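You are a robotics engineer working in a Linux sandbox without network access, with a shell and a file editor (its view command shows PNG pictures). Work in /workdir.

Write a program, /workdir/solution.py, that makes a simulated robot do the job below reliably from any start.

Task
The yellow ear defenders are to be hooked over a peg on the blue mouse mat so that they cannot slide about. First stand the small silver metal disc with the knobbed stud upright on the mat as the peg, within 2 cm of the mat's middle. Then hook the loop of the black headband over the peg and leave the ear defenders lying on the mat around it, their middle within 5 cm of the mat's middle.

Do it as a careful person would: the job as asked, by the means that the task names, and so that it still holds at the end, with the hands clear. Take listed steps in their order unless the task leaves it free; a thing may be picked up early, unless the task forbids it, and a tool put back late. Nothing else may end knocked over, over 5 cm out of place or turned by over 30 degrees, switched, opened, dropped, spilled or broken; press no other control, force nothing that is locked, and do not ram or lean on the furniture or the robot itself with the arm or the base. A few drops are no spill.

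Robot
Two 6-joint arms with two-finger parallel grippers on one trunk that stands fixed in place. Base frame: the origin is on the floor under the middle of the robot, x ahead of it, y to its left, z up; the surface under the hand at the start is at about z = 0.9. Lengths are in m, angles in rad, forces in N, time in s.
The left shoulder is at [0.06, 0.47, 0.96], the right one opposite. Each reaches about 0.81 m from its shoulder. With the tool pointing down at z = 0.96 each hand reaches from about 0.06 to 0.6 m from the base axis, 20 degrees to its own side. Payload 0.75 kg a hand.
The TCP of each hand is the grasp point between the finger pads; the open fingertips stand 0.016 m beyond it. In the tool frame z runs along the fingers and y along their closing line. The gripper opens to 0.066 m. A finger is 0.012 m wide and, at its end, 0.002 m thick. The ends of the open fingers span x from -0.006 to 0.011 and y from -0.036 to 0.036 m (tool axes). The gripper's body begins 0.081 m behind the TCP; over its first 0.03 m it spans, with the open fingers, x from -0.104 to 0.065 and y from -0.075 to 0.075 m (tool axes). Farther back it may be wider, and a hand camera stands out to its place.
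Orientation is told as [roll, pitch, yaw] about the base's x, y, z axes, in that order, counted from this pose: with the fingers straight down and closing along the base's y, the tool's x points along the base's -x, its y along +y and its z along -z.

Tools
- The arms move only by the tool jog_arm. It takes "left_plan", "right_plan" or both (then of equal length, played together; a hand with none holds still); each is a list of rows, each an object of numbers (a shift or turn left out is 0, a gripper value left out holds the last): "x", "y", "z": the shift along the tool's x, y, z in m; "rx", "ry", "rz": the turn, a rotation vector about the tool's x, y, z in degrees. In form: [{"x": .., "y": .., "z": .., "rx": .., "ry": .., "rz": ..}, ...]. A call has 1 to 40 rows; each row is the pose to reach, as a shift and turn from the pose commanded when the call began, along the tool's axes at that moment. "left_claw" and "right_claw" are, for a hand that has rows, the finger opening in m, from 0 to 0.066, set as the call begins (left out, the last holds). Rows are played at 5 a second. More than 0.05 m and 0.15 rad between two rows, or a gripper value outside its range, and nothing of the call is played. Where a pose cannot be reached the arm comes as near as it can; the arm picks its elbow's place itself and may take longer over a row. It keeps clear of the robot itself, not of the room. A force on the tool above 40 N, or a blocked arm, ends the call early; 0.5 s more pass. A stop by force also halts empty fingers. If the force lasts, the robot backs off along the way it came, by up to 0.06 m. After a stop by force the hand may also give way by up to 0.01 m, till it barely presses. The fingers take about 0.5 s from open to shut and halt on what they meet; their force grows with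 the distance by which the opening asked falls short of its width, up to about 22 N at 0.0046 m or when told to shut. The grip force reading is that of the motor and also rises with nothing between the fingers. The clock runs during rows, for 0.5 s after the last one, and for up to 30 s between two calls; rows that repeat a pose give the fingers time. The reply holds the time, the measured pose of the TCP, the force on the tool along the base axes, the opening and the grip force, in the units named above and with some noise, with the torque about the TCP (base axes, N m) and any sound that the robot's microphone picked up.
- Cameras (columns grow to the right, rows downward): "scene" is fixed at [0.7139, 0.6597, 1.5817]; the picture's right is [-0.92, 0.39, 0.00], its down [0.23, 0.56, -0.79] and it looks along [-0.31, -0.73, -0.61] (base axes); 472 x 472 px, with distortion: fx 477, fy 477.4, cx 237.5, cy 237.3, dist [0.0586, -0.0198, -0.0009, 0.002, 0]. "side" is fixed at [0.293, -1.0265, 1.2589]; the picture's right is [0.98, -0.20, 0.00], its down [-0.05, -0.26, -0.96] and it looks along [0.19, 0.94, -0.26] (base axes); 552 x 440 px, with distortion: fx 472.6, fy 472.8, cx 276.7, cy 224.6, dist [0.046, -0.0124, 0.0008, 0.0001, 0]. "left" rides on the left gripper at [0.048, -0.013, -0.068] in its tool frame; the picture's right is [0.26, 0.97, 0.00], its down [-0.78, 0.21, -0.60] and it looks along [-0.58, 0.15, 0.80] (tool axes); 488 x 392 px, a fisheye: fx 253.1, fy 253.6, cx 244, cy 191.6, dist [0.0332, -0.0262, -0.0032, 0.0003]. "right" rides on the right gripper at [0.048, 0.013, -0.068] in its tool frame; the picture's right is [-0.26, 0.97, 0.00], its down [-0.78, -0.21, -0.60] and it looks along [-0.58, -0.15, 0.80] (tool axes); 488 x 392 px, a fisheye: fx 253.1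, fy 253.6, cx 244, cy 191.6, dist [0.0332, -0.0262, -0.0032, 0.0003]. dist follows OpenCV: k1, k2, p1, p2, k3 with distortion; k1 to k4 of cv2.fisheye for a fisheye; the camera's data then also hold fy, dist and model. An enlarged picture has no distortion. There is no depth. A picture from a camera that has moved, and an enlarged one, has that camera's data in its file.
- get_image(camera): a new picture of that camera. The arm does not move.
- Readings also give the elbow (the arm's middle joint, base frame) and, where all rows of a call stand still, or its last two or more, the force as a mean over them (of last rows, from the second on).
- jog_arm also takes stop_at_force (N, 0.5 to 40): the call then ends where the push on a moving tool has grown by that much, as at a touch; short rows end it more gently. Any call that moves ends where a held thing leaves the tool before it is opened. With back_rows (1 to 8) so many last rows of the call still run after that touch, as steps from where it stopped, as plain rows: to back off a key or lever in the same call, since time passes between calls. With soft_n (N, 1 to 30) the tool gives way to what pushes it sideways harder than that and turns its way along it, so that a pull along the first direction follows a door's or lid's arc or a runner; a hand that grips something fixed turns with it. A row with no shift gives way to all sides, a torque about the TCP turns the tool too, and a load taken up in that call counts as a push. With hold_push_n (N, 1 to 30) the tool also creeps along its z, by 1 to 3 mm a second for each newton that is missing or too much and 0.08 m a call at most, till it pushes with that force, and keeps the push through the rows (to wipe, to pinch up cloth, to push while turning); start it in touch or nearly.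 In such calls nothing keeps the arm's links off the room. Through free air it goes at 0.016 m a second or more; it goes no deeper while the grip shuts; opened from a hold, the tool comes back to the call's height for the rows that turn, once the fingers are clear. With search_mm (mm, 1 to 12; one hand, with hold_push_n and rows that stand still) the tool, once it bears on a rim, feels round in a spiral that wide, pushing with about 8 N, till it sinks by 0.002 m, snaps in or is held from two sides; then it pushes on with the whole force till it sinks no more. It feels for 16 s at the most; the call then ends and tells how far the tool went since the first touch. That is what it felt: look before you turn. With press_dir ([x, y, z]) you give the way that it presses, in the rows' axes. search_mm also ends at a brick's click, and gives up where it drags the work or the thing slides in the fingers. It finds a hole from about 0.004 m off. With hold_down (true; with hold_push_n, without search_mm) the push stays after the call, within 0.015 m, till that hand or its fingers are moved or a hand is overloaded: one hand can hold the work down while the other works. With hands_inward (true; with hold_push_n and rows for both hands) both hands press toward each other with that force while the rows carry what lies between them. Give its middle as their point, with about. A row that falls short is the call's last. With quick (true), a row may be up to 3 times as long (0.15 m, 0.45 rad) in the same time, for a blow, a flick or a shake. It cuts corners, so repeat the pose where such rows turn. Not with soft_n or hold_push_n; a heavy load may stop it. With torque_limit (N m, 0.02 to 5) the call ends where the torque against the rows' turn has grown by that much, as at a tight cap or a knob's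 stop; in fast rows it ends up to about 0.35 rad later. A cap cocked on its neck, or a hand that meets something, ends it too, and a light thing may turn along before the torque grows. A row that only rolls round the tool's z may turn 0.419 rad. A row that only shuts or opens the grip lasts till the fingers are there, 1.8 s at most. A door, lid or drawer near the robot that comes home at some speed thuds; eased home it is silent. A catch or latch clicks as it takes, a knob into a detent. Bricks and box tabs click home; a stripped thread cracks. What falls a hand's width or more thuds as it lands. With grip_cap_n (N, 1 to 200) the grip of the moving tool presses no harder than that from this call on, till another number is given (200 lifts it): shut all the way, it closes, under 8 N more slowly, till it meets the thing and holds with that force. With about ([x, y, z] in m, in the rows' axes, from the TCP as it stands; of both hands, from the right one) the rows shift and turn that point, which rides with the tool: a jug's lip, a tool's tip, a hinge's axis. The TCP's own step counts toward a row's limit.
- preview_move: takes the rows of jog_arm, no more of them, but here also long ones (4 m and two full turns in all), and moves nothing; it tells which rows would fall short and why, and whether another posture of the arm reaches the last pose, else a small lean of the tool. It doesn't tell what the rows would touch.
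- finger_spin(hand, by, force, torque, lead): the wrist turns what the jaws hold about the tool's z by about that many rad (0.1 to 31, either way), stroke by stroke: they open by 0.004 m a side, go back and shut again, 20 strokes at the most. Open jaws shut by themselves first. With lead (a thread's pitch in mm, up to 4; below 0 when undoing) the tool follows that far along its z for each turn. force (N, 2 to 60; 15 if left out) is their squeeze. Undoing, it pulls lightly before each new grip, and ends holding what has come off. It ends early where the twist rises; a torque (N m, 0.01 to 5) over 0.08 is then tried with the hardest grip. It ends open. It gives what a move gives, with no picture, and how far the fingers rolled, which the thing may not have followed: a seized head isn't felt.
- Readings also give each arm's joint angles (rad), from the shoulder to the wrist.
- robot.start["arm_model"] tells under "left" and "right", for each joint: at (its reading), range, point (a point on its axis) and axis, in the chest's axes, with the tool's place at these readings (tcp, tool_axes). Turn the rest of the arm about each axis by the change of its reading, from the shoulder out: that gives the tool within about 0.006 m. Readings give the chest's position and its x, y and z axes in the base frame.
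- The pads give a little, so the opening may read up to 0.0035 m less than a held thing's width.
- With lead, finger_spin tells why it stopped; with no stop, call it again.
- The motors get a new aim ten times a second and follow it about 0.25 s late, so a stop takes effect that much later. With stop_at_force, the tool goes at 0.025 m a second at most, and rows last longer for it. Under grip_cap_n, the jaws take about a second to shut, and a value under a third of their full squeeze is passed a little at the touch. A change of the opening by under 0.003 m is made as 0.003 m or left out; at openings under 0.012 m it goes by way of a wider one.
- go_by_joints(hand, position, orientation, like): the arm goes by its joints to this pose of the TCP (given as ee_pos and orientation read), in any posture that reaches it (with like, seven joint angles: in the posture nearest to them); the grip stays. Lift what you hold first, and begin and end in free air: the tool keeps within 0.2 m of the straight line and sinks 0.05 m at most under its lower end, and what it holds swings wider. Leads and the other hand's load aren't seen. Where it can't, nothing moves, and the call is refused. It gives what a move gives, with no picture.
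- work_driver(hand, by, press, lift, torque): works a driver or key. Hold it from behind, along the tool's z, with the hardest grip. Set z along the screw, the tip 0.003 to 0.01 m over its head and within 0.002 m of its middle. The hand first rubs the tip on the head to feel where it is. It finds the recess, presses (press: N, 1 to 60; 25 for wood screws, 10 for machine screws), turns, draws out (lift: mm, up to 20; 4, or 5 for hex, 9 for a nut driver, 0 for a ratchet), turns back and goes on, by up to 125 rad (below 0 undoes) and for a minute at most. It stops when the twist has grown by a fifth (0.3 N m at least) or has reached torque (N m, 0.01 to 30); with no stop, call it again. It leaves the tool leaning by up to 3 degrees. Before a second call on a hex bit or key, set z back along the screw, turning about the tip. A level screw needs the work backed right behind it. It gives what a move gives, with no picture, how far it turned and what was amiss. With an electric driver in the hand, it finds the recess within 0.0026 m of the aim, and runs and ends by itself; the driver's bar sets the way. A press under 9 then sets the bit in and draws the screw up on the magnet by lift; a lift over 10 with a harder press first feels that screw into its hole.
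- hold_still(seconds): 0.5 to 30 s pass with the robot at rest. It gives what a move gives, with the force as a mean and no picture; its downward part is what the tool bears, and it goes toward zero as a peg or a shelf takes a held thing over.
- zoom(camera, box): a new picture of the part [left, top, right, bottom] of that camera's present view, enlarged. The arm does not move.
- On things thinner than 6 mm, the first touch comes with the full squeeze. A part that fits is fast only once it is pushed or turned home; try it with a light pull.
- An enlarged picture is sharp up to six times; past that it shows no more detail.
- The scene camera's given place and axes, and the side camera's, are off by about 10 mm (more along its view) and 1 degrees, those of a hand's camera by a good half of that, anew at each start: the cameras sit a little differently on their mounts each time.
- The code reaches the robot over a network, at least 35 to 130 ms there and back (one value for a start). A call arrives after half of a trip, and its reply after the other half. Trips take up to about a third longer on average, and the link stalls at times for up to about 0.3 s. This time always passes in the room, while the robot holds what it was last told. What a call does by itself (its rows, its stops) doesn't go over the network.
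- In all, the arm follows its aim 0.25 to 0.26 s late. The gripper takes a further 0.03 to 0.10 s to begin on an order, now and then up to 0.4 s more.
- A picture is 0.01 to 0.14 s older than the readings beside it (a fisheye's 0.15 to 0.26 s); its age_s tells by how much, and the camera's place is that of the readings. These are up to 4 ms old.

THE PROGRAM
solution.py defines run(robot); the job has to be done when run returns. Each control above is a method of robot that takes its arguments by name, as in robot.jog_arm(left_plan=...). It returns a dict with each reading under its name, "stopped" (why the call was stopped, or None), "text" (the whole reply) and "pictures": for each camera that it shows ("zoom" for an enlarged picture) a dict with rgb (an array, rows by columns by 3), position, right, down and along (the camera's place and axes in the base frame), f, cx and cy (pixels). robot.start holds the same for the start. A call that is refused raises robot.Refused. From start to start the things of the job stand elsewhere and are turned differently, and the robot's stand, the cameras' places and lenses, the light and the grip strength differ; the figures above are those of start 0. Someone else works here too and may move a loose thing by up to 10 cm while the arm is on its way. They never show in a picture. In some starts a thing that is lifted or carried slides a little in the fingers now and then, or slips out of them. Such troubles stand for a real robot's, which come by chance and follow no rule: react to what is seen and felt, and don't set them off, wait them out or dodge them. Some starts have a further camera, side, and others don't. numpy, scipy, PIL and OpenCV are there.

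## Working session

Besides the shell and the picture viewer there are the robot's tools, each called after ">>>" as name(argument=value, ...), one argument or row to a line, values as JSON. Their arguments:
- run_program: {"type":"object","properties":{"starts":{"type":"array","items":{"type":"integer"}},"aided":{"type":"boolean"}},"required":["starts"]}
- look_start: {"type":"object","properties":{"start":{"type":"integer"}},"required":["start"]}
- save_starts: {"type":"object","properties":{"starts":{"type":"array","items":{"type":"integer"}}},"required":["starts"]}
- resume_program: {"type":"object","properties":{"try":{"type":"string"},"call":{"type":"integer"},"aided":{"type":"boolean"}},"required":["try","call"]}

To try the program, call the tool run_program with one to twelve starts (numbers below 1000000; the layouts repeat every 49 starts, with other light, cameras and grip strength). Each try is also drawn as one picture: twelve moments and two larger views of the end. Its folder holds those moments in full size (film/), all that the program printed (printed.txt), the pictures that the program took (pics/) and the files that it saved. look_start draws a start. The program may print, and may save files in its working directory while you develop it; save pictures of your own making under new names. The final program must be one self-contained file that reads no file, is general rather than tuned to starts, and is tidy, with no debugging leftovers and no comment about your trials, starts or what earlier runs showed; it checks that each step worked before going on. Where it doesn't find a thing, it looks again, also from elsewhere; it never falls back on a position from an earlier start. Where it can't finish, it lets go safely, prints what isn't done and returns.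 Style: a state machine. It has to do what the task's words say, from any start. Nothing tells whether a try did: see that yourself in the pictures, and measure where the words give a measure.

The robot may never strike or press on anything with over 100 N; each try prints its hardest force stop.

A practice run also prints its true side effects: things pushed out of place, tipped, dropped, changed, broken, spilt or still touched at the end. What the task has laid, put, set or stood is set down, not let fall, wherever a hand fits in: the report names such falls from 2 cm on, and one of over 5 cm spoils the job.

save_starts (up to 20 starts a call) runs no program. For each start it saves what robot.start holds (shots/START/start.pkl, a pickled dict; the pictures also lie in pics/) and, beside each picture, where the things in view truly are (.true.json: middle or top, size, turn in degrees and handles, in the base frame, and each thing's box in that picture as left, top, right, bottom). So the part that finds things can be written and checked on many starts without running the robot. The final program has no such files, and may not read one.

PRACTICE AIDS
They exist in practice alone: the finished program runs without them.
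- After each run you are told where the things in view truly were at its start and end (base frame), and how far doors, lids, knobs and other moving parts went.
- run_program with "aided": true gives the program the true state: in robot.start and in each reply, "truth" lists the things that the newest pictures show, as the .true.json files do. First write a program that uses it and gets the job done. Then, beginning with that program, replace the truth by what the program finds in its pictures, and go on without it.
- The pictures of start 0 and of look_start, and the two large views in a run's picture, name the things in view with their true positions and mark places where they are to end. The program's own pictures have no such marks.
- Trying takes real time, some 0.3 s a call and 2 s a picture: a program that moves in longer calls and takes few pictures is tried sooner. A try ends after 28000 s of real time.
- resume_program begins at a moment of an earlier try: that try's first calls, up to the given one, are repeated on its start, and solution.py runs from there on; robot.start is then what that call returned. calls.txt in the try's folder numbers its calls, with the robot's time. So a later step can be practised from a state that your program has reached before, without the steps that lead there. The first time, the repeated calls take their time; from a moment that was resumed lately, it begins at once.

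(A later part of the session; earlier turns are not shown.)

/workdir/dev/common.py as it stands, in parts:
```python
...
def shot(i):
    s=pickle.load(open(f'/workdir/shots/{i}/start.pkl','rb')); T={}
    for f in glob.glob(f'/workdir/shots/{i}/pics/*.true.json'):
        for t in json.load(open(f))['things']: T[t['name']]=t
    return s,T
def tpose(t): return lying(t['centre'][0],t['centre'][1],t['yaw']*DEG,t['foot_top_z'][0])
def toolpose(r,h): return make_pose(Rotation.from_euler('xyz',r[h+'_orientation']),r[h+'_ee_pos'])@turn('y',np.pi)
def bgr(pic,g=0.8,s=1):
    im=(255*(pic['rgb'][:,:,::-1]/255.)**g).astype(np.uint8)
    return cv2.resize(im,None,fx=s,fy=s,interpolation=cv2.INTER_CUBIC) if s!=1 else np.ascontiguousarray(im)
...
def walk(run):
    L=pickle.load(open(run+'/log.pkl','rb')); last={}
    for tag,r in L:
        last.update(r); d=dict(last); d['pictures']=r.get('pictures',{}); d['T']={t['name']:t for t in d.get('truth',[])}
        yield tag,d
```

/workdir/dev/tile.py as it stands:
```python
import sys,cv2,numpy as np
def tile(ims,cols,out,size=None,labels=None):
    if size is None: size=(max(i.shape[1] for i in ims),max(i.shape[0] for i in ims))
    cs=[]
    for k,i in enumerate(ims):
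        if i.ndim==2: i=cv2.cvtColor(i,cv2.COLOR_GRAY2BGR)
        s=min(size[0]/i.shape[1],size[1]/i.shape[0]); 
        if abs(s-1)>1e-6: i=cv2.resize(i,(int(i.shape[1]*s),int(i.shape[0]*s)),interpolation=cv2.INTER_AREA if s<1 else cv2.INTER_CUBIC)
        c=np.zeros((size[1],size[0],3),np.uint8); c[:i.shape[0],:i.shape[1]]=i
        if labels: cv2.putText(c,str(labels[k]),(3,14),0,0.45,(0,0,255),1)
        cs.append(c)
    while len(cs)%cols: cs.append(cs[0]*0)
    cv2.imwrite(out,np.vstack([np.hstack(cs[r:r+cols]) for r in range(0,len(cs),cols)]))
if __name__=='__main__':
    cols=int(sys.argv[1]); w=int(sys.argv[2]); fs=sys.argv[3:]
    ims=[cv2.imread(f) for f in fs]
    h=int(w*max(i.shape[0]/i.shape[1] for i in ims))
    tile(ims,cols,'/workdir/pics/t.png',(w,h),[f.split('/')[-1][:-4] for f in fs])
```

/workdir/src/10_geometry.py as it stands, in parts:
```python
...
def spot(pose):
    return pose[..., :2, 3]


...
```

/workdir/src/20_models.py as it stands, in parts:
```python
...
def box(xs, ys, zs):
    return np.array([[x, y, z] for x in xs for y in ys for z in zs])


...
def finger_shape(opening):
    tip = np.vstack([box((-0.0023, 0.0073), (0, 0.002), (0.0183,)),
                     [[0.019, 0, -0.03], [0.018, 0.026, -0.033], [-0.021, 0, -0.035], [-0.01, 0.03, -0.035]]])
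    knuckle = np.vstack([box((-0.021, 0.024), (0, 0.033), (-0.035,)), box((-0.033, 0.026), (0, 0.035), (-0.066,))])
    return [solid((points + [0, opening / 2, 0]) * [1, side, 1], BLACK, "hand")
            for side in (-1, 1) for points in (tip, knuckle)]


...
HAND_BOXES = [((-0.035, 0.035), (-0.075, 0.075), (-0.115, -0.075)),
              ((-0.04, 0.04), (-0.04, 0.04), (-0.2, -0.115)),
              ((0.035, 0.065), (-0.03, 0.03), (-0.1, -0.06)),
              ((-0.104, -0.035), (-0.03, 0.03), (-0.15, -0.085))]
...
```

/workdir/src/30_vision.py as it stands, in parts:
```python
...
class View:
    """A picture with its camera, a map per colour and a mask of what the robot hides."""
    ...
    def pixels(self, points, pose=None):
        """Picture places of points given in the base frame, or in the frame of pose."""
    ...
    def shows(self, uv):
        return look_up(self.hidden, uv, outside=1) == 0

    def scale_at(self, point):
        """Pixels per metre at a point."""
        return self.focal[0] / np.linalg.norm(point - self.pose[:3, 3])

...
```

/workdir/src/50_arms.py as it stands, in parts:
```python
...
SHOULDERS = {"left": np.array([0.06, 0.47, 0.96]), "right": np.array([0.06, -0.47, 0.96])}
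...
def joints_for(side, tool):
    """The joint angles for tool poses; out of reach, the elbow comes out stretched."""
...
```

```bash
cd /workdir && cat > dev/a5.py <<'EOF'
from common import *
for run in sys.argv[1:]:
    print(run); pq={}
    for tag,r in walk(run):
        if tag[0]=='call' and tag[1]=='jog_arm':
            h='left' if 'left_plan' in tag[2] else 'right'; n=len(tag[2][h+'_plan'])
            if r['stopped']: print('STOP',r['stopped'][:60],r[h+'_ee_pos'],r[h+'_orientation'],r[h+'_joint angles']); print(np.array([list(x.values()) for x in tag[2][h+'_plan']])*[1000,1000,1000,1,1,1])
        if tag[0]=='held': print('   held',((joints_for(tag[1],toolpose(r,tag[1]))-q)*1000).round())
        if tag[0]=='moved':
            _,h,p,aim,trim,ris,t=tag; m=toolpose(r,h); q=joints_for(h,m)
            print(h[0],'%-5s'%t,'n',n,'r%.2f'%np.linalg.norm(spot(p)-SHOULDERS[h][:2]),'err',((m[:3,3]-p[:3,3])*1000).round().astype(int),'dq',((q-pq.get(h,q))*1000).round().astype(int),'lag',((q-joints_for(h,aim))*1000).round().astype(int),'trim',(trim*1000).round().astype(int),'F',np.round(r[h+'_wrist_force']).astype(int)); pq[h]=q
EOF
python3 dev/a5.py runs/007_start10 runs/007_start15
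```

```text
runs/007_start10
r far   n 8 r0.40 err [0 1 2] dq [0 0 0 0 0 0] lag [-4  6  5  1  8 -1] trim [ 0  0 -7  5  4  3] F [-13  -9 -10]
   held [ 1. -1.  0. -0. -2.  0.]
r down  n 5 r0.40 err [ 1  1 -5] dq [   5  -42  253  -14 -203   -5] lag [ 1 35  4  0 -2  4] trim [ 5  5  4 -4 -6  0] F [16 10  8]
r fix   n 2 r0.40 err [ 0  0 -1] dq [-11  -4  -8  20   9   6] lag [  3  35  20   2 -11   0] trim [-1  5  8  6 -7  4] F [ 2  2 -8]
r small n 2 r0.40 err [ 1 -1  1] dq [  0  -2  32 -19 -33  -9] lag [ 4 36  3  2  0  9] trim [-1  5  3 -2 -4  5] F [16 11  8]
r fix   n 2 r0.40 err [0 1 0] dq [ 0 -1  4 11 -3 -6] lag [ 4 35  2 -3  0  4] trim [-1  5  2  1 -4  0] F [12  9  4]
r small n 2 r0.40 err [-2  0  2] dq [  8   0 -56  -9  52  18] lag [ 1  1 19 -1 -8  6] trim [ 5  5  7 -5 -4 10] F [-12  -9 -10]
r fix   n 2 r0.40 err [-2 -1  5] dq [ -9   0  -8  14   4 -18] lag [ 5  1 17 -1 -4  6] trim [1 5 5 3 0 2] F [-8 -6 -5]
r small n 2 r0.40 err [1 2 1] dq [ 14  -1  65 -13 -62  19] lag [ 1 38 -2  3  2  2] trim [ 5  5 -2 -1 -2  6] F [15  8  7]
r fix   n 2 r0.40 err [ 0 -1 -1] dq [-8 -1  8  8  5 -7] lag [ 5 37 -1 -2 -3  7] trim [ 1  5 -1  2  1  3] F [11  8  3]
r up    n 6 r0.40 err [ 0 -1  4] dq [   3   48 -293   -9  231   -4] lag [-1  7  2  0  2  3] trim [  3   2 -10  -4   6  -1] F [-14 -10 -13]
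r fix   n 2 r0.40 err [ 1 -1 -1] dq [ -7   1  15  11 -11   7] lag [ 2  5 -4 -2  3 -2] trim [-2  2 -4  2 -1  2] F [-8 -4 -5]
r far   n 16 r0.50 err [-15  -9 -13] dq [    8   532  -858    -8   322 -1415] lag [-3 15 -8  3  7  8] trim [ 1  0 -4 -1 -6  4] F [-2 -2  2]
   held [ 1.  1.  0. -1.  1. -0.]
r down  n 4 r0.50 err [ 1 -2 -5] dq [  -8  -70  300    3 -204  -15] lag [ 1 47 -3 -5  7 -4] trim [-3 10 -3 -1  3 -8] F [21 15  9]
r fix   n 2 r0.50 err [-1  1 -2] dq [  7 -13  10   4 -13  17] lag [-5 45  7 -1  3 -8] trim [-1  7  7  3 -1 -4] F [18 10  6]
r small n 2 r0.50 err [ 0 -2  8] dq [ -24   86 -222   -8  104  -19] lag [  1 -34  82   3 -47   4] trim [ -3 -23  37  -1 -31   0] F [-5 -3  0]
r fix   n 2 r0.50 err [-4  2  1] dq [  8  34 -40   4  39  -2] lag [ 0  0 12 -5 -7  6] trim [  4 -43  67  -1 -39   0] F [-8 -6 -3]
r small n 2 r0.49 err [ 4  2 -6] dq [  12 -134  323    4 -173   23] lag [-4 46 -2  0  6 -2] trim [  0 -13  37   4  -9   2] F [26 17 12]
r fix   n 2 r0.49 err [4 1 0] dq [  3 -31  33 -12 -31  -6] lag [-4 46  0  1  4  2] trim [ 0  8  7 -3  0 -2] F [26 18 13]
r small n 2 r0.49 err [1 0 2] dq [-24 -45  95  14 -53 -19] lag [ 0 43  3  0  2  0] trim [-4  6  3  4 -2 -4] F [26 16 13]
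r fix   n 2 r0.49 err [-2  2 -1] dq [ 12   1   9 -16   5   5] lag [ 1 12  8 -1 -4 -5] trim [ 5  6  8 -5  0 -1] F [-1 -1  0]
r up    n 6 r0.50 err [-16 -12  -7] dq [   5  116 -421   16  284   17] lag [ -3   6  66  -2 -29  -2] trim [  1 -24  38   2 -30   2] F [ 0  0 -6]
r fix   n 2 r0.50 err [-16 -10 -23] dq [  5 -11  87  -8 -29  -5] lag [ -2 -35 123   4 -58   3] trim [  2 -54  68   1 -60  -1] F [14  8  9]
r far   n 12 r0.55 err [-44 -31 -47] dq [ -19   66  -37    1  -21 1023] lag [  3 -14  56   4 -25   2] trim [ -1 -84  98   1 -90   6] F [2 3 5]
   held [-0. -3.  7. -0. -4. -0.]
r down  n 5 r0.55 err [-30 -17 -35] dq [  8 106 -60  -3 -18 -10] lag [  1  28 -34   0  21   7] trim [  5 -88 128  -4 -94   4] F [-9 -6 -2]
r fix   n 3 r0.55 err [-26 -21 -34] dq [-12 -17  28   7 -24  -1] lag [  2  68 -35  -4  24  -3] trim [  -2 -110  158    0 -122    4] F [ 2  1 -6]
r small n 3 r0.55 err [-27 -16 -35] dq [ 7 -4 14 -5  4  1] lag [ -2  74 -51   1  27   0] trim [   2 -133  188   -2 -148    4] F [-2 -2 -6]
r fix   n 3 r0.55 err [-27 -20 -42] dq [-10 -11  46   7 -10  -2] lag [  0  70 -35  -1  20   0] trim [  -4 -163  218    2 -178    4] F [22 16  7]
r small n 3 r0.55 err [-37 -23 -53] dq [ 9 -7 56 -9 -7 -3] lag [-4 58 -9  1 18 -6] trim [   0 -193  248   -2 -208    4] F [ 4  2 -5]
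r fix   n 5 r0.55 err [-38 -25 -61] dq [-5 -1 33  7 -5  1] lag [ 2 57 -6 -3 14 -1] trim [  -2 -193  278    0 -238    4] F [ 3  2 -6]
r small n 5 r0.56 err [-45 -29 -53] dq [  0 -41  57  -4 -22   5] lag [ 3 41 20  2 -3  3] trim [  -2 -223  308   -1 -268    9] F [17 11  2]
r fix   n 5 r0.56 err [-48 -31 -58] dq [  1   8   5  -3  17 -11] lag [ 4 48 -5 -1 14  6] trim [  -2 -253  338   -1 -298    3] F [-2 -1 -5]
r up    n 11 r0.55 err [-64 -37 -83] dq [ 10 -77  53   8  52  10] lag [-1 39 19  1 -4 -1] trim [   3 -283  368    3 -328    1] F [25 16 10]
r fix   n 6 r0.55 err [-62 -44 -92] dq [-11  14  12  -7  12   8] lag [ 2 53  1  2  8  0] trim [  -2 -313  398    1 -358    7] F [ 9  7 -1]
r far   n 19 r0.60 err [-118  -65  -90] dq [  1  34 -49  -6  71 -33] lag [  19   86  -78  -12  434 1498] trim [  -2 -343  428   -8 -328   37] F [-23 -15 -11]
   held [ 0. -0.  1.  0. -1.  0.]
r down  n 27 r0.62 err [-140  -68  -49] dq [  0  -1  32  55  -2 140] lag [  19  -26  -75   35  569 1672] trim [  -2 -343  458   22 -328   67] F [4 4 5]
r fix   n 29 r0.62 err [-143  -67  -54] dq [ 1 -2 23 16 -3 54] lag [  20   38  -82   77  596 1743] trim [  -2 -343  488   52 -298   97] F [10  7  8]
r small n 30 r0.63 err [-149  -72  -63] dq [ 0  1 -1  9  1 36] lag [  16   76 -113  114  650 1790] trim [  -2 -343  488   82 -298  127] F [7 5 5]
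r fix   n 30 r0.63 err [-151  -70  -63] dq [ 0  0  2 14  0 31] lag [  16   76 -111  155  649 1836] trim [  -2 -343  488  112 -298  157] F [-3 -2  0]
r small n 31 r0.62 err [-148  -65  -52] dq [-4  4  0 30  5 51] lag [  11   67 -111  212  665 1901] trim [   7 -373  488  142 -268  187] F [7 4 6]
r fix   n 31 r0.62 err [-150  -63  -52] dq [-2  0  5 22  0 59] lag [  19   37 -107  264  693 1976] trim [   7 -373  518  172 -268  217] F [-3  0  1]
r small n 33 r0.61 err [-146  -56  -51] dq [-2  5  0 33  0 74] lag [  16   74 -137  324  719 2061] trim [   7 -403  518  202 -268  247] F [-17 -10  -6]
r fix   n 33 r0.61 err [-146  -53  -55] dq [-6 10 -2 36 -3 80] lag [  10   54 -139  387  714 2155] trim [   6 -433  518  232 -268  277] F [-24 -15  -9]
r up    n 34 r0.62 err [-131   34 -116] dq [ -34  255 -391  504 -120 1282] lag [ -21  346 -530  908  523 3457] trim [ -24 -403  518  262 -238  307] F [-3 -1  1]
r fix   n 12 r0.62 err [-160   21 -108] dq [  -9 -328  613  -26 -227  -61] lag [ -60   48   83  913  323 3411] trim [ -54 -433  548  292 -208  337] F [-23 -13  -7]
r far   n 7 r0.65 err [-135 -144 -174] dq [ -33 -262  657  -92 -435  341] lag [-323 -241  710  900  231 2730] trim [ -84 -463  578  322 -238  367] F [12  6 -4]
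   held [ 0. -1.  0. -0.  0.  0.]
r down  n 13 r0.68 err [-122 -124 -146] dq [ -14   -3  144  311 -361  457] lag [-374 -321  824 1264  -68 3172] trim [-114 -463  608  352 -268  397] F [9 4 1]
STOP stopped in row 12 (right hand): the force on the tool passed [0.4831, -0.1283, 0.9268] [-0.396, 0.292, -1.632] [0.518, 0.901, 0.0, 0.656, 0.457, 1.759, 2.138]
[[   5.01    3.72    2.99   -0.88   -3.34   -7.23]
 [  10.03    7.44    5.98   -1.76   -6.69  -14.45]
 [  15.04   11.16    8.97   -2.65  -10.03  -21.68]
 [  20.05   14.88   11.96   -3.53  -13.37  -28.9 ]
 [  25.06   18.6    14.95   -4.41  -16.71  -36.13]
 [  30.08   22.32   17.94   -5.29  -20.06  -43.35]
 [  35.09   26.04   20.93   -6.18  -23.4   -50.58]
 [  40.1    29.76   23.92   -7.06  -26.74  -57.81]
 [  45.11   33.48   26.91   -7.94  -30.08  -65.03]
 [  50.13   37.2    29.9    -8.82  -33.43  -72.26]
 [  55.14   40.92   32.89   -9.7   -36.77  -79.48]
 [  60.15   44.64   35.88  -10.59  -40.11  -86.71]
 [  65.16   48.36   38.86  -11.47  -43.45  -93.93]
 [  70.18   52.08   41.85  -12.35  -46.8  -101.16]
 [  75.19   55.8    44.84  -13.23  -50.14 -108.38]
 [  80.2    59.52   47.83  -14.12  -53.48 -115.61]
 [  85.21   63.24   50.82  -15.    -56.82 -122.84]
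 [  90.23   66.96   53.81  -15.88  -60.17 -130.06]
 [  95.24   70.68   56.8   -16.76  -63.51 -137.29]
 [ 100.25   74.4    59.79  -17.64  -66.85 -144.51]
 [  89.52   73.81   57.38  -17.71  -63.8  -139.25]
 [  78.55   73.07   54.93  -17.5   -60.93 -134.32]
 [  67.4    72.15   52.44  -17.25  -58.03 -129.34]
 [  57.16   70.31   50.78  -17.08  -54.68 -124.69]
 [  45.89   68.88   48.32  -16.71  -51.67 -119.56]
 [  34.71   67.1    45.9   -16.29  -48.59 -114.34]
 [  23.74   64.9    43.56  -15.81  -45.42 -109.02]
 [  13.09   62.2    41.31  -15.24  -42.16 -103.58]
 [  13.26   68.33   57.24  -16.81  -38.16  -97.79]
 [   3.63   64.58   55.76  -15.95  -34.59  -92.12]
 [  -5.4    60.16   54.28  -14.91  -30.98  -86.27]
 [ -13.75   55.09   52.67  -13.69  -27.38  -80.21]
 [ -19.92   50.16   50.8   -12.71  -23.65  -74.05]
 [ -26.65   44.08   48.65  -11.12  -20.22  -67.58]
 [ -32.39   37.86   46.02   -9.42  -17.    -60.92]
 [ -36.94   31.81   42.87   -7.68  -14.02  -54.09]
 [ -39.98   26.18   39.23   -5.98  -11.27  -47.11]
 [ -41.03   21.27   35.1    -4.38   -8.73  -39.96]
 [ -39.17   17.4    30.44   -2.92   -6.34  -32.57]
 [ -32.07   15.19   24.96   -1.67   -4.04  -24.71]]
runs/007_start15
r far   n 5 r0.40 err [2 0 0] dq [0 0 0 0 0 0] lag [-5  6 12  3 -6 -3] trim [ -1   0   0  -1 -10   1] F [-7 -5 -4]
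   held [ 1.  1. -2. -2.  1.  0.]
r down  n 5 r0.40 err [-3  1 -1] dq [   5  -44  236    4 -169    3] lag [-2 33  2 -1  4  0] trim [2 3 2 3 0 1] F [17 10 10]
r fix   n 2 r0.40 err [ 1 -1  0] dq [-6  1 -7 -8 -6 -7] lag [ 3 36  9  2  8  1] trim [-1  3 -3 -2  4 -3] F [-1 -1 -8]
r small n 2 r0.40 err [-1  1 -2] dq [  6 -14   0   8  12   7] lag [-2 32 16 -3 -8 -5] trim [ 2  3 -3  1 -4 -1] F [ 5  2 -5]
r fix   n 2 r0.40 err [ 0 -2 -1] dq [-8 -1 -3 -1 11 -8] lag [ 0 31 14  6 -5 -3] trim [-4  3 -3  1 -1 -7] F [ 5  4 -3]
r small n 2 r0.40 err [-2  0 -1] dq [ 11 -10  74  -3 -65   8] lag [ -5  30   3   3   4 -11] trim [-1  1  3 -1  0 -7] F [16 10  8]
r fix   n 2 r0.40 err [0 0 0] dq [-2  1 -3 -2 -2  8] lag [ 3  5 17  0  3 -4] trim [-1  1  5 -1  0  0] F [-11  -6  -7]
r small n 2 r0.40 err [0 1 2] dq [ 19  23 -98   5  70  11] lag [-4  4 14 -3 -3 -3] trim [ 0 -1  2  1  1  1] F [-13 -10 -11]
r fix   n 2 r0.40 err [0 0 1] dq [ 0  0  2 -4  0  2] lag [-2  3  0  2 -2  0] trim [ 0 -1  2 -2  1  1] F [2 2 7]
r up    n 4 r0.40 err [0 0 0] dq [ -23   44 -203    2  160  -20] lag [ 4  5 13 -6 -2  9] trim [ 0 -1  1 -2  2  5] F [-16  -9 -14]
r fix   n 2 r0.40 err [0 0 0] dq [-4  0  0  5  0 -9] lag [ 0  4 13  0 -2  3] trim [-4 -1  1  4  2 -1] F [-8 -5 -6]
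r far   n 5 r0.50 err [-14  -8  -9] dq [  57  522 -851  -11  302 -260] lag [ -2   9 -13   2   1   1] trim [  2 -10   1  -2 -16  -3] F [-1 -1  3]
   held [0. 4. 0. 1. 5. 1.]
r down  n 4 r0.50 err [-1 -3 -5] dq [ -11  -72  316   11 -192    1] lag [ 2 28 18 -1 -5  0] trim [ -2 -10  18   3  -9  -3] F [-6 -4 -8]
r fix   n 2 r0.50 err [0 0 5] dq [  6  10 -55  -7  12  -1] lag [-5 38 -7  5 15 -1] trim [ -1   1 -12   1  11  -3] F [ 0  0 -3]
r small n 2 r0.50 err [ 2  1 -5] dq [ -4 -13  60   1 -36  -2] lag [ 2 46 -6 -3  5 -1] trim [-2  8 -6  1  1 -3] F [26 18 14]
r fix   n 2 r0.50 err [0 0 0] dq [-1 -8 -5  3  8  4] lag [ 1 45  8  0 -5 -5] trim [-2  8 -4  4 -1 -1] F [ 8  7 -2]
r small n 2 r0.50 err [-1 -2  2] dq [  6   2 -11  -7   5   1] lag [ -6   0  26   3 -13  -6] trim [-2  8 14 -1 -9 -1] F [-22 -18 -15]
r fix   n 2 r0.50 err [-2  0  5] dq [  1   7 -23   7  14   2] lag [-5  7 22 -3 -8 -3] trim [-2  0 10  1 -4 -1] F [-7 -6 -4]
r small n 2 r0.50 err [ 1  0 -1] dq [ -6 -30  86  -1 -46  -6] lag [ 0 45  0  7  5  1] trim [-4  8  0  1  1 -3] F [26 20 14]
r fix   n 2 r0.50 err [-1  2 -1] dq [ 7 -1  1 -2 -1  4] lag [-4 52 -8  5  9 -6] trim [ 0  8  0  1  1 -2] F [16 11  5]
r up    n 5 r0.50 err [-17 -14   1] dq [  -5   84 -369   -5  251    3] lag [  4  26 -12   0   8   7] trim [  0 -22   0  -4  -1  -2] F [-5 -4 -3]
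r fix   n 2 r0.50 err [-12  -8 -24] dq [  0  23  57  12 -25  -5] lag [  2 -10  44  -1 -20   2] trim [  0 -29  30   3 -28  -2] F [-7 -4 -2]
r far   n 7 r0.55 err [-37 -30 -57] dq [  -2   57   21  -14  -51 -504] lag [  1  24  35  -1 -15   4] trim [  0 -25  60  -5 -58   1] F [-1 -1 -6]
   held [  0.   8. -29.  -0.  15.   1.]
r down  n 5 r0.55 err [-30 -19 -17] dq [  4  39 -40  14 -28  -3] lag [ -3  33 -35  -2  22   4] trim [  1 -46  90   2 -55  -1] F [3 1 3]
r fix   n 3 r0.55 err [-23 -17 -36] dq [  0 -22 115 -12 -77  -2] lag [ -2  21  50   1 -22  -1] trim [  1 -76 120  -3 -85  -1] F [18 13  7]
r small n 3 r0.55 err [-25 -17 -27] dq [ 18 -25  18   9   9  24] lag [ -2  29  38  -2 -22  -1] trim [   2 -106  150    1 -115    2] F [20 15  6]
r fix   n 3 r0.55 err [-27 -20 -28] dq [ 1 -6 16 -6  6 -2] lag [ 0 23 24  2 -8  6] trim [   2 -136  180   -1 -145    2] F [14 10  7]
r small n 3 r0.55 err [-27 -21 -30] dq [-28  15   5   3   8 -25] lag [ 3 28 -1 -4 10  6] trim [  -1 -166  210    0 -175    1] F [-14 -10  -9]
r fix   n 3 r0.55 err [-30 -19 -42] dq [ 5 10 31  2  1 -4] lag [-2 37  0  0 11  1] trim [   2 -196  240    0 -175   -4] F [-4 -3 -6]
r small n 4 r0.55 err [-32 -27 -66] dq [-10  -6  54  -3 -35   7] lag [ 0 41 24  4 -4 -6] trim [  -4 -226  270    0 -205   -1] F [ 9  8 -1]
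r fix   n 5 r0.55 err [-38 -24 -72] dq [11  7 13 -3 14 -1] lag [-3 47  7  0 10  3] trim [   1 -256  300   -3 -235   -1] F [-1 -1 -8]
r up    n 11 r0.55 err [-50 -35 -96] dq [  2 -56  28   7  56   4] lag [-2 51  5 -2  5 -3] trim [   1 -286  330    1 -265   -2] F [ 0 -1 -8]
r fix   n 6 r0.55 err [ -52  -37 -101] dq [  2 -13  47  -7 -12   7] lag [ 0 37 21  1 -7 -1] trim [   1 -316  360   -2 -295    5] F [20 15  6]
r far   n 15 r0.60 err [ -99  -67 -130] dq [  -6  128 -104   14  113   51] lag [    0   165  -112    12   461 -1045] trim [   4 -286  390    9 -265  -25] F [-25 -16 -10]
   held [-0.  2. -4. -0.  2. -0.]
r down  n 21 r0.62 err [-115  -90  -93] dq [  -3  -20   88  -47  -11 -136] lag [    0   130   -54   -25   587 -1215] trim [   4 -313  420  -21 -235  -55] F [12 10  7]
r fix   n 23 r0.62 err [-115  -95  -96] dq [  0  -2  20 -24   1 -52] lag [    0   131   -64   -76   648 -1285] trim [   4 -313  450  -51 -235  -85] F [5 4 1]
r small n 25 r0.62 err [-109  -99  -99] dq [ -1   1  -1 -14  13 -34] lag [   -9   170   -95  -115   682 -1344] trim [   4 -313  450  -81 -205 -115] F [-3 -2 -1]
r fix   n 25 r0.62 err [-109 -107 -105] dq [ -2  -6  43 -34  -8 -74] lag [  -10   164   -52  -177   704 -1435] trim [   4 -338  480 -111 -175 -145] F [16 12  7]
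r small n 26 r0.62 err [-108 -114  -94] dq [  0  -4  18 -47  -4 -75] lag [   -7   147   -64  -256   776 -1520] trim [   4 -368  510 -141 -145 -175] F [11  8  5]
r fix   n 26 r0.62 err [-107 -117  -95] dq [  0   2   5 -24   2 -53] lag [   -8   149   -90  -311   837 -1584] trim [   4 -368  540 -171 -145 -205] F [10  7  4]
r small n 28 r0.63 err [-113 -134  -99] dq [ -1   0   5 -44   6 -78] lag [  -13   176  -115  -384   873 -1678] trim [   4 -368  570 -201 -115 -235] F [-8 -6  0]
r fix   n 28 r0.63 err [-109 -139 -100] dq [  0   2   5 -42   0 -74] lag [  -13   208  -140  -460   930 -1759] trim [   4 -368  600 -231 -115 -265] F [4 4 6]
r up    n 29 r0.62 err [ -99 -136 -159] dq [  -1   19    0  -60   -5 -108] lag [   -3   332  -170  -545   875 -1864] trim [   4 -338  600 -261  -85 -295] F [-8 -6  0]
r fix   n 31 r0.62 err [ -51 -161 -176] dq [   3  182 -215 -345   -1 -714] lag [    0   544  -386  -923   900 -2589] trim [   4 -308  630 -291  -85 -325] F [ 0  0 -3]
STOP stopped in row 10 (right hand): the force on the tool passed [0.6086, -0.2583, 0.9411] [0.965, 0.143, -2.55] [0.653, 0.846, 0.0, 0.927, -0.986, 1.426, -2.82]
[[   3.61  -13.9     5.82    0.59    4.22   -7.09]
 [   7.22  -27.8    11.64    1.18    8.45  -14.18]
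 [  10.83  -41.7    17.46    1.78   12.67  -21.27]
 [  14.44  -55.6    23.29    2.37   16.89  -28.37]
 [  18.05  -69.5    29.11    2.96   21.11  -35.46]
 [  21.67  -83.4    34.93    3.55   25.34  -42.55]
 [  25.28  -97.3    40.75    4.14   29.56  -49.64]
 [  28.89 -111.2    46.57    4.73   33.78  -56.73]
 [  32.5  -125.1    52.39    5.33   38.    -63.82]
 [  36.11 -139.     58.22    5.92   42.23  -70.92]
 [  39.72 -152.89   64.04    6.51   46.45  -78.01]
 [  43.33 -166.79   69.86    7.1    50.67  -85.1 ]
 [  46.94 -180.69   75.68    7.69   54.89  -92.19]
 [  50.55 -194.59   81.5     8.29   59.12  -99.28]
 [  54.16 -208.49   87.32    8.88   63.34 -106.37]
 [  47.75 -194.85   69.09    9.31   57.8  -103.38]
 [  46.11 -188.55   63.34    8.82   54.08  -99.85]
 [  42.68 -181.49   58.76    8.55   49.91  -96.5 ]
 [  40.03 -174.24   53.5     7.99   46.17  -92.92]
 [  36.86 -166.54   48.41    7.42   42.42  -89.31]
 [  33.17 -158.39   43.46    6.81   38.66  -85.67]
 [  28.96 -149.79   38.6     6.15   34.91  -82.  ]
 [  24.26 -140.76   33.8     5.46   31.16  -78.28]
 [  19.08 -131.32   29.02    4.72   27.42  -74.52]
 [  13.43 -121.5    24.23    3.93   23.7   -70.71]
 [   7.36 -111.33   19.4     3.09   20.    -66.84]
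 [   0.9  -100.86   14.52    2.2    16.33  -62.9 ]
 [  -5.92  -90.14    9.58    1.25   12.69  -58.9 ]
 [ -13.04  -79.22    4.59    0.27    9.1   -54.83]
 [ -20.41  -68.16   -0.43   -0.77    5.55  -50.68]
 [ -25.33  -53.43   -4.29   -2.06    2.21  -46.83]
 [ -32.97  -42.31   -9.29   -3.17   -1.22  -42.51]
 [ -41.64  -32.51  -14.15   -3.88   -4.73  -37.96]
 [ -49.35  -21.72  -18.95   -5.04   -8.05  -33.46]
 [ -56.98  -11.26  -23.57   -6.21  -11.3   -28.85]
 [ -64.44   -1.24  -27.94   -7.38  -14.47  -24.15]
 [ -71.65    8.2   -31.99   -8.53  -17.58  -19.33]
 [ -71.65    8.2   -31.99   -8.53  -17.58  -19.33]]
```

View /workdir/runs/007_start15/film.png

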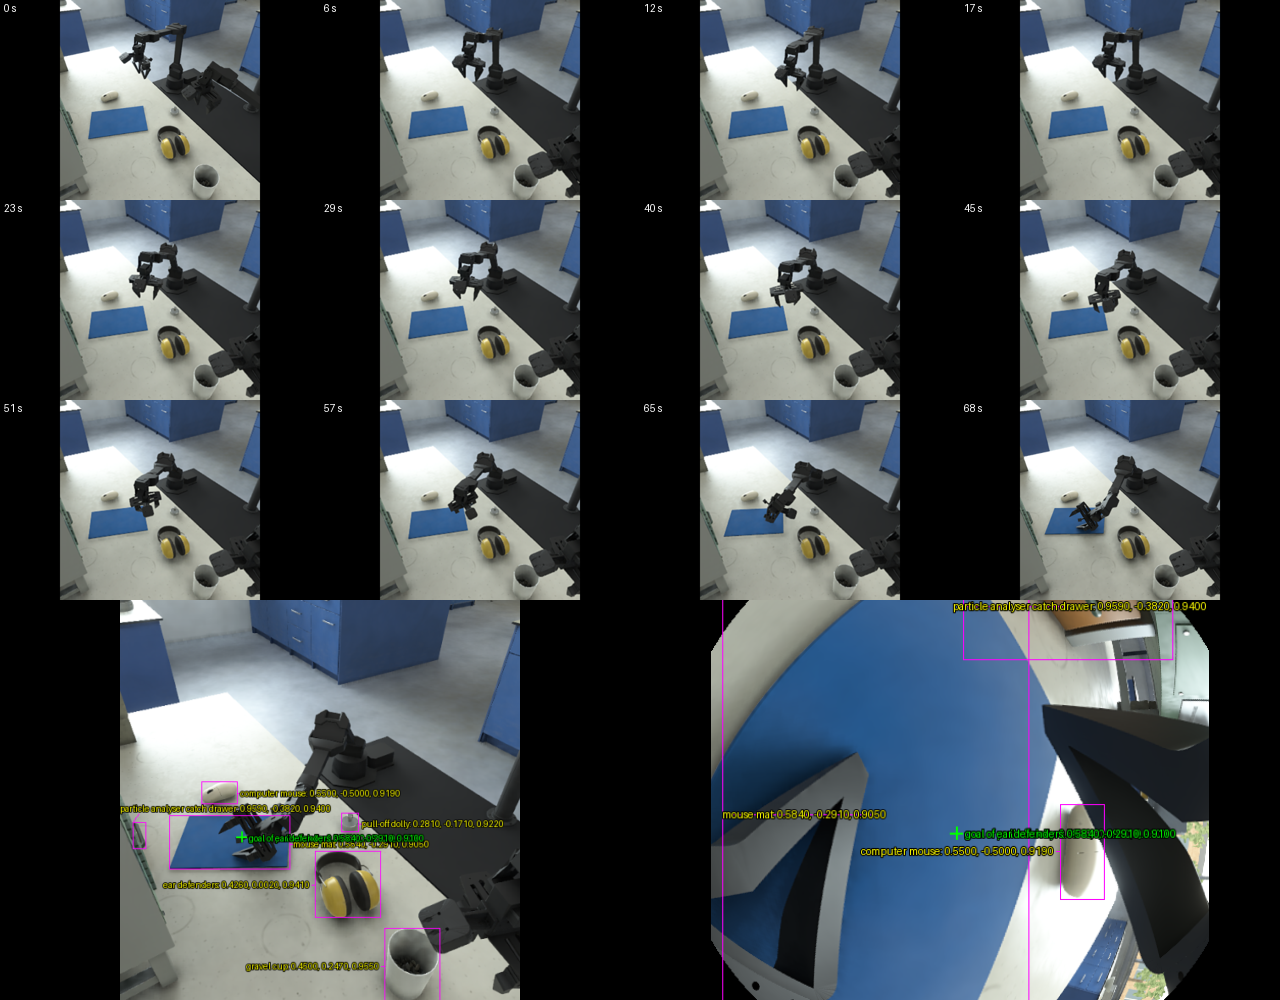

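```bash
cd /workdir && python3 - <<'EOF'
import sys; sys.path.insert(0,'dev')
from common import *
k=0
for tag,r in walk('runs/007_start10'):
    if tag[0]=='call' and tag[1]=='jog_arm':
        k+=1
        t=r['text'].split('\n'); t=[x for x in t if not x.startswith(('left_','right_','chest','time','truth'))]
        if k<34: print(k,r['time'],r['right_joint angles'],' | '.join(t)[:420])
EOF
```

```text
1 5.0 [0.59, 0.192, 0.0, 1.044, 0.005, 1.901, 0.948] right joints allow a turn about the tool's z of: [2.094, -4.014]
2 8.2 [0.595, 0.154, 0.0, 1.293, -0.009, 1.702, 0.942] right joints allow a turn about the tool's z of: [2.094, -3.84]
3 9.2 [0.585, 0.148, 0.0, 1.285, 0.012, 1.712, 0.948] right joints allow a turn about the tool's z of: [2.094, -4.014]
4 10.2 [0.585, 0.147, 0.0, 1.318, -0.007, 1.677, 0.939] right joints allow a turn about the tool's z of: [2.094, -3.84]
5 11.1 [0.585, 0.145, 0.0, 1.323, 0.002, 1.674, 0.934] right joints allow a turn about the tool's z of: [2.094, -3.84]
6 12.1 [0.592, 0.145, 0.0, 1.267, -0.005, 1.728, 0.949] right joints allow a turn about the tool's z of: [2.094, -4.014]
7 13.1 [0.583, 0.145, 0.0, 1.258, 0.007, 1.731, 0.934] right joints allow a turn about the tool's z of: [2.094, -3.84]
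8 14.1 [0.597, 0.143, 0.0, 1.323, -0.005, 1.669, 0.953] right joints allow a turn about the tool's z of: [2.094, -4.014]
9 15.1 [0.588, 0.143, 0.0, 1.332, 0.003, 1.674, 0.944] right joints allow a turn about the tool's z of: [2.094, -3.84]
10 16.9 [0.592, 0.19, 0.0, 1.04, -0.003, 1.904, 0.941] right joints allow a turn about the tool's z of: [2.094, -3.84]
11 17.9 [0.586, 0.192, 0.0, 1.054, 0.005, 1.894, 0.948] right joints allow a turn about the tool's z of: [2.094, -4.014]
12 21.7 [0.593, 0.702, 0.0, 0.239, -0.003, 2.194, -0.469] right joints allow a turn about the tool's z of: [3.491, -2.443]
13 24.7 [0.586, 0.656, 0.0, 0.49, 0.0, 2.016, -0.485] right joints allow a turn about the tool's z of: [3.491, -2.443]
14 25.6 [0.592, 0.639, 0.0, 0.508, 0.003, 1.998, -0.466] right joints allow a turn about the tool's z of: [3.491, -2.443]
15 26.6 [0.569, 0.723, 0.0, 0.291, -0.005, 2.1, -0.487] right joints allow a turn about the tool's z of: [3.491, -2.443]
16 27.8 [0.578, 0.754, 0.0, 0.258, 0.0, 2.136, -0.489] right joints allow a turn about the tool's z of: [3.491, -2.443]
17 28.8 [0.59, 0.628, 0.0, 0.565, 0.003, 1.97, -0.464] right joints allow a turn about the tool's z of: [3.491, -2.443]
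18 29.7 [0.593, 0.595, 0.0, 0.604, -0.007, 1.936, -0.471] right joints allow a turn about the tool's z of: [3.491, -2.443]
19 30.7 [0.569, 0.552, 0.0, 0.696, 0.007, 1.887, -0.49] right joints allow a turn about the tool's z of: [3.491, -2.443]
20 31.7 [0.581, 0.552, 0.0, 0.707, -0.01, 1.888, -0.485] right joints allow a turn about the tool's z of: [3.491, -2.443]
21 33.6 [0.586, 0.665, 0.0, 0.291, 0.007, 2.171, -0.468] right joints allow a turn about the tool's z of: [3.491, -2.443]
22 34.6 [0.592, 0.654, 0.0, 0.375, -0.002, 2.143, -0.473] right joints allow a turn about the tool's z of: [3.491, -2.443]
23 37.6 [0.572, 0.723, 0.0, 0.335, 0.0, 2.124, 0.55] right joints allow a turn about the tool's z of: [2.443, -3.491]
24 40.8 [0.581, 0.836, 0.0, 0.262, -0.005, 2.114, 0.539] right joints allow a turn about the tool's z of: [2.443, -3.491]
25 42.0 [0.569, 0.81, 0.0, 0.309, 0.003, 2.079, 0.539] right joints allow a turn about the tool's z of: [2.443, -3.491]
26 43.3 [0.576, 0.808, 0.0, 0.318, -0.002, 2.086, 0.541] right joints allow a turn about the tool's z of: [2.443, -3.491]
27 44.5 [0.565, 0.794, 0.0, 0.367, 0.007, 2.073, 0.538] right joints allow a turn about the tool's z of: [2.443, -3.491]
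28 45.7 [0.576, 0.787, 0.0, 0.424, -0.003, 2.066, 0.536] right joints allow a turn about the tool's z of: [2.443, -3.491]
29 47.3 [0.571, 0.791, 0.0, 0.447, 0.003, 2.068, 0.538] right joints allow a turn about the tool's z of: [2.443, -3.491]
30 48.9 [0.571, 0.745, 0.0, 0.511, 0.0, 2.042, 0.541] right joints allow a turn about the tool's z of: [2.443, -3.491]
31 50.5 [0.571, 0.754, 0.0, 0.515, -0.003, 2.059, 0.531] right joints allow a turn about the tool's z of: [2.443, -3.491]
32 53.3 [0.579, 0.677, 0.0, 0.567, 0.005, 2.11, 0.541] right joints allow a turn about the tool's z of: [2.443, -3.491]
33 55.2 [0.571, 0.693, 0.0, 0.578, -0.002, 2.124, 0.548] right joints allow a turn about the tool's z of: [2.443, -3.491]
```

```bash
cd /workdir && python3 - <<'EOF'
import sys; sys.path.insert(0,'dev')
from common import *
ims=[]
for i,cam in((0,'side'),(2,'side'),(5,'side'),(2,'scene'),(16,'scene'),(13,'scene')):
    s,T=shot(i); pic=s['pictures'][cam]; v=View(pic); S=5; im=bgr(pic,0.45,S); t=toolpose(s,'right')
    for b in HAND_BOXES:
        P=box(*b); uv=(v.pixels(P,t)+.5)*S
        for a in range(8):
            for c in range(a):
                if bin(a^c).count('1')==1: cv2.line(im,tuple(uv[a].astype(int)),tuple(uv[c].astype(int)),(0,0,255),1)
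    for p in finger_shape(0.066):
        uv=((v.pixels(p.points,t)+.5)*S).astype(np.int32); cv2.polylines(im,[cv2.convexHull(uv)],True,(0,255,0),1)
    c=(v.pixels(np.array([0,0,-0.1]),t)*S).astype(int); r=int(0.17*v.scale_at(t[:3,3])*S)
    ims.append(im[max(0,c[1]-r):c[1]+r,max(0,c[0]-r):c[0]+r])
tile(ims,3,'pics/t.png',(560,560))
ims=[]
for i in range(0,24):
    s,T=shot(i)
    if 'gravel cup' not in T: continue
    for cam in('scene','left'):
        pic=s['pictures'][cam]; v=View(pic); p=tpose(T['gravel cup']); c=v.pixels(np.array([0,0,0.055]),p)
        if not v.shows(c): continue
        S=3; r=int(0.11*v.scale_at(p[:3,3])*S); im=np.pad(bgr(pic,1.3,S),((r,r),(r,r),(0,0))); c=(c*S).astype(int)+r
        ims.append(im[c[1]-r:c[1]+r,c[0]-r:c[0]+r])
print(len(ims)); tile(ims[:32],8,'pics/t2.png',(220,220))
EOF
```

```text
35
```

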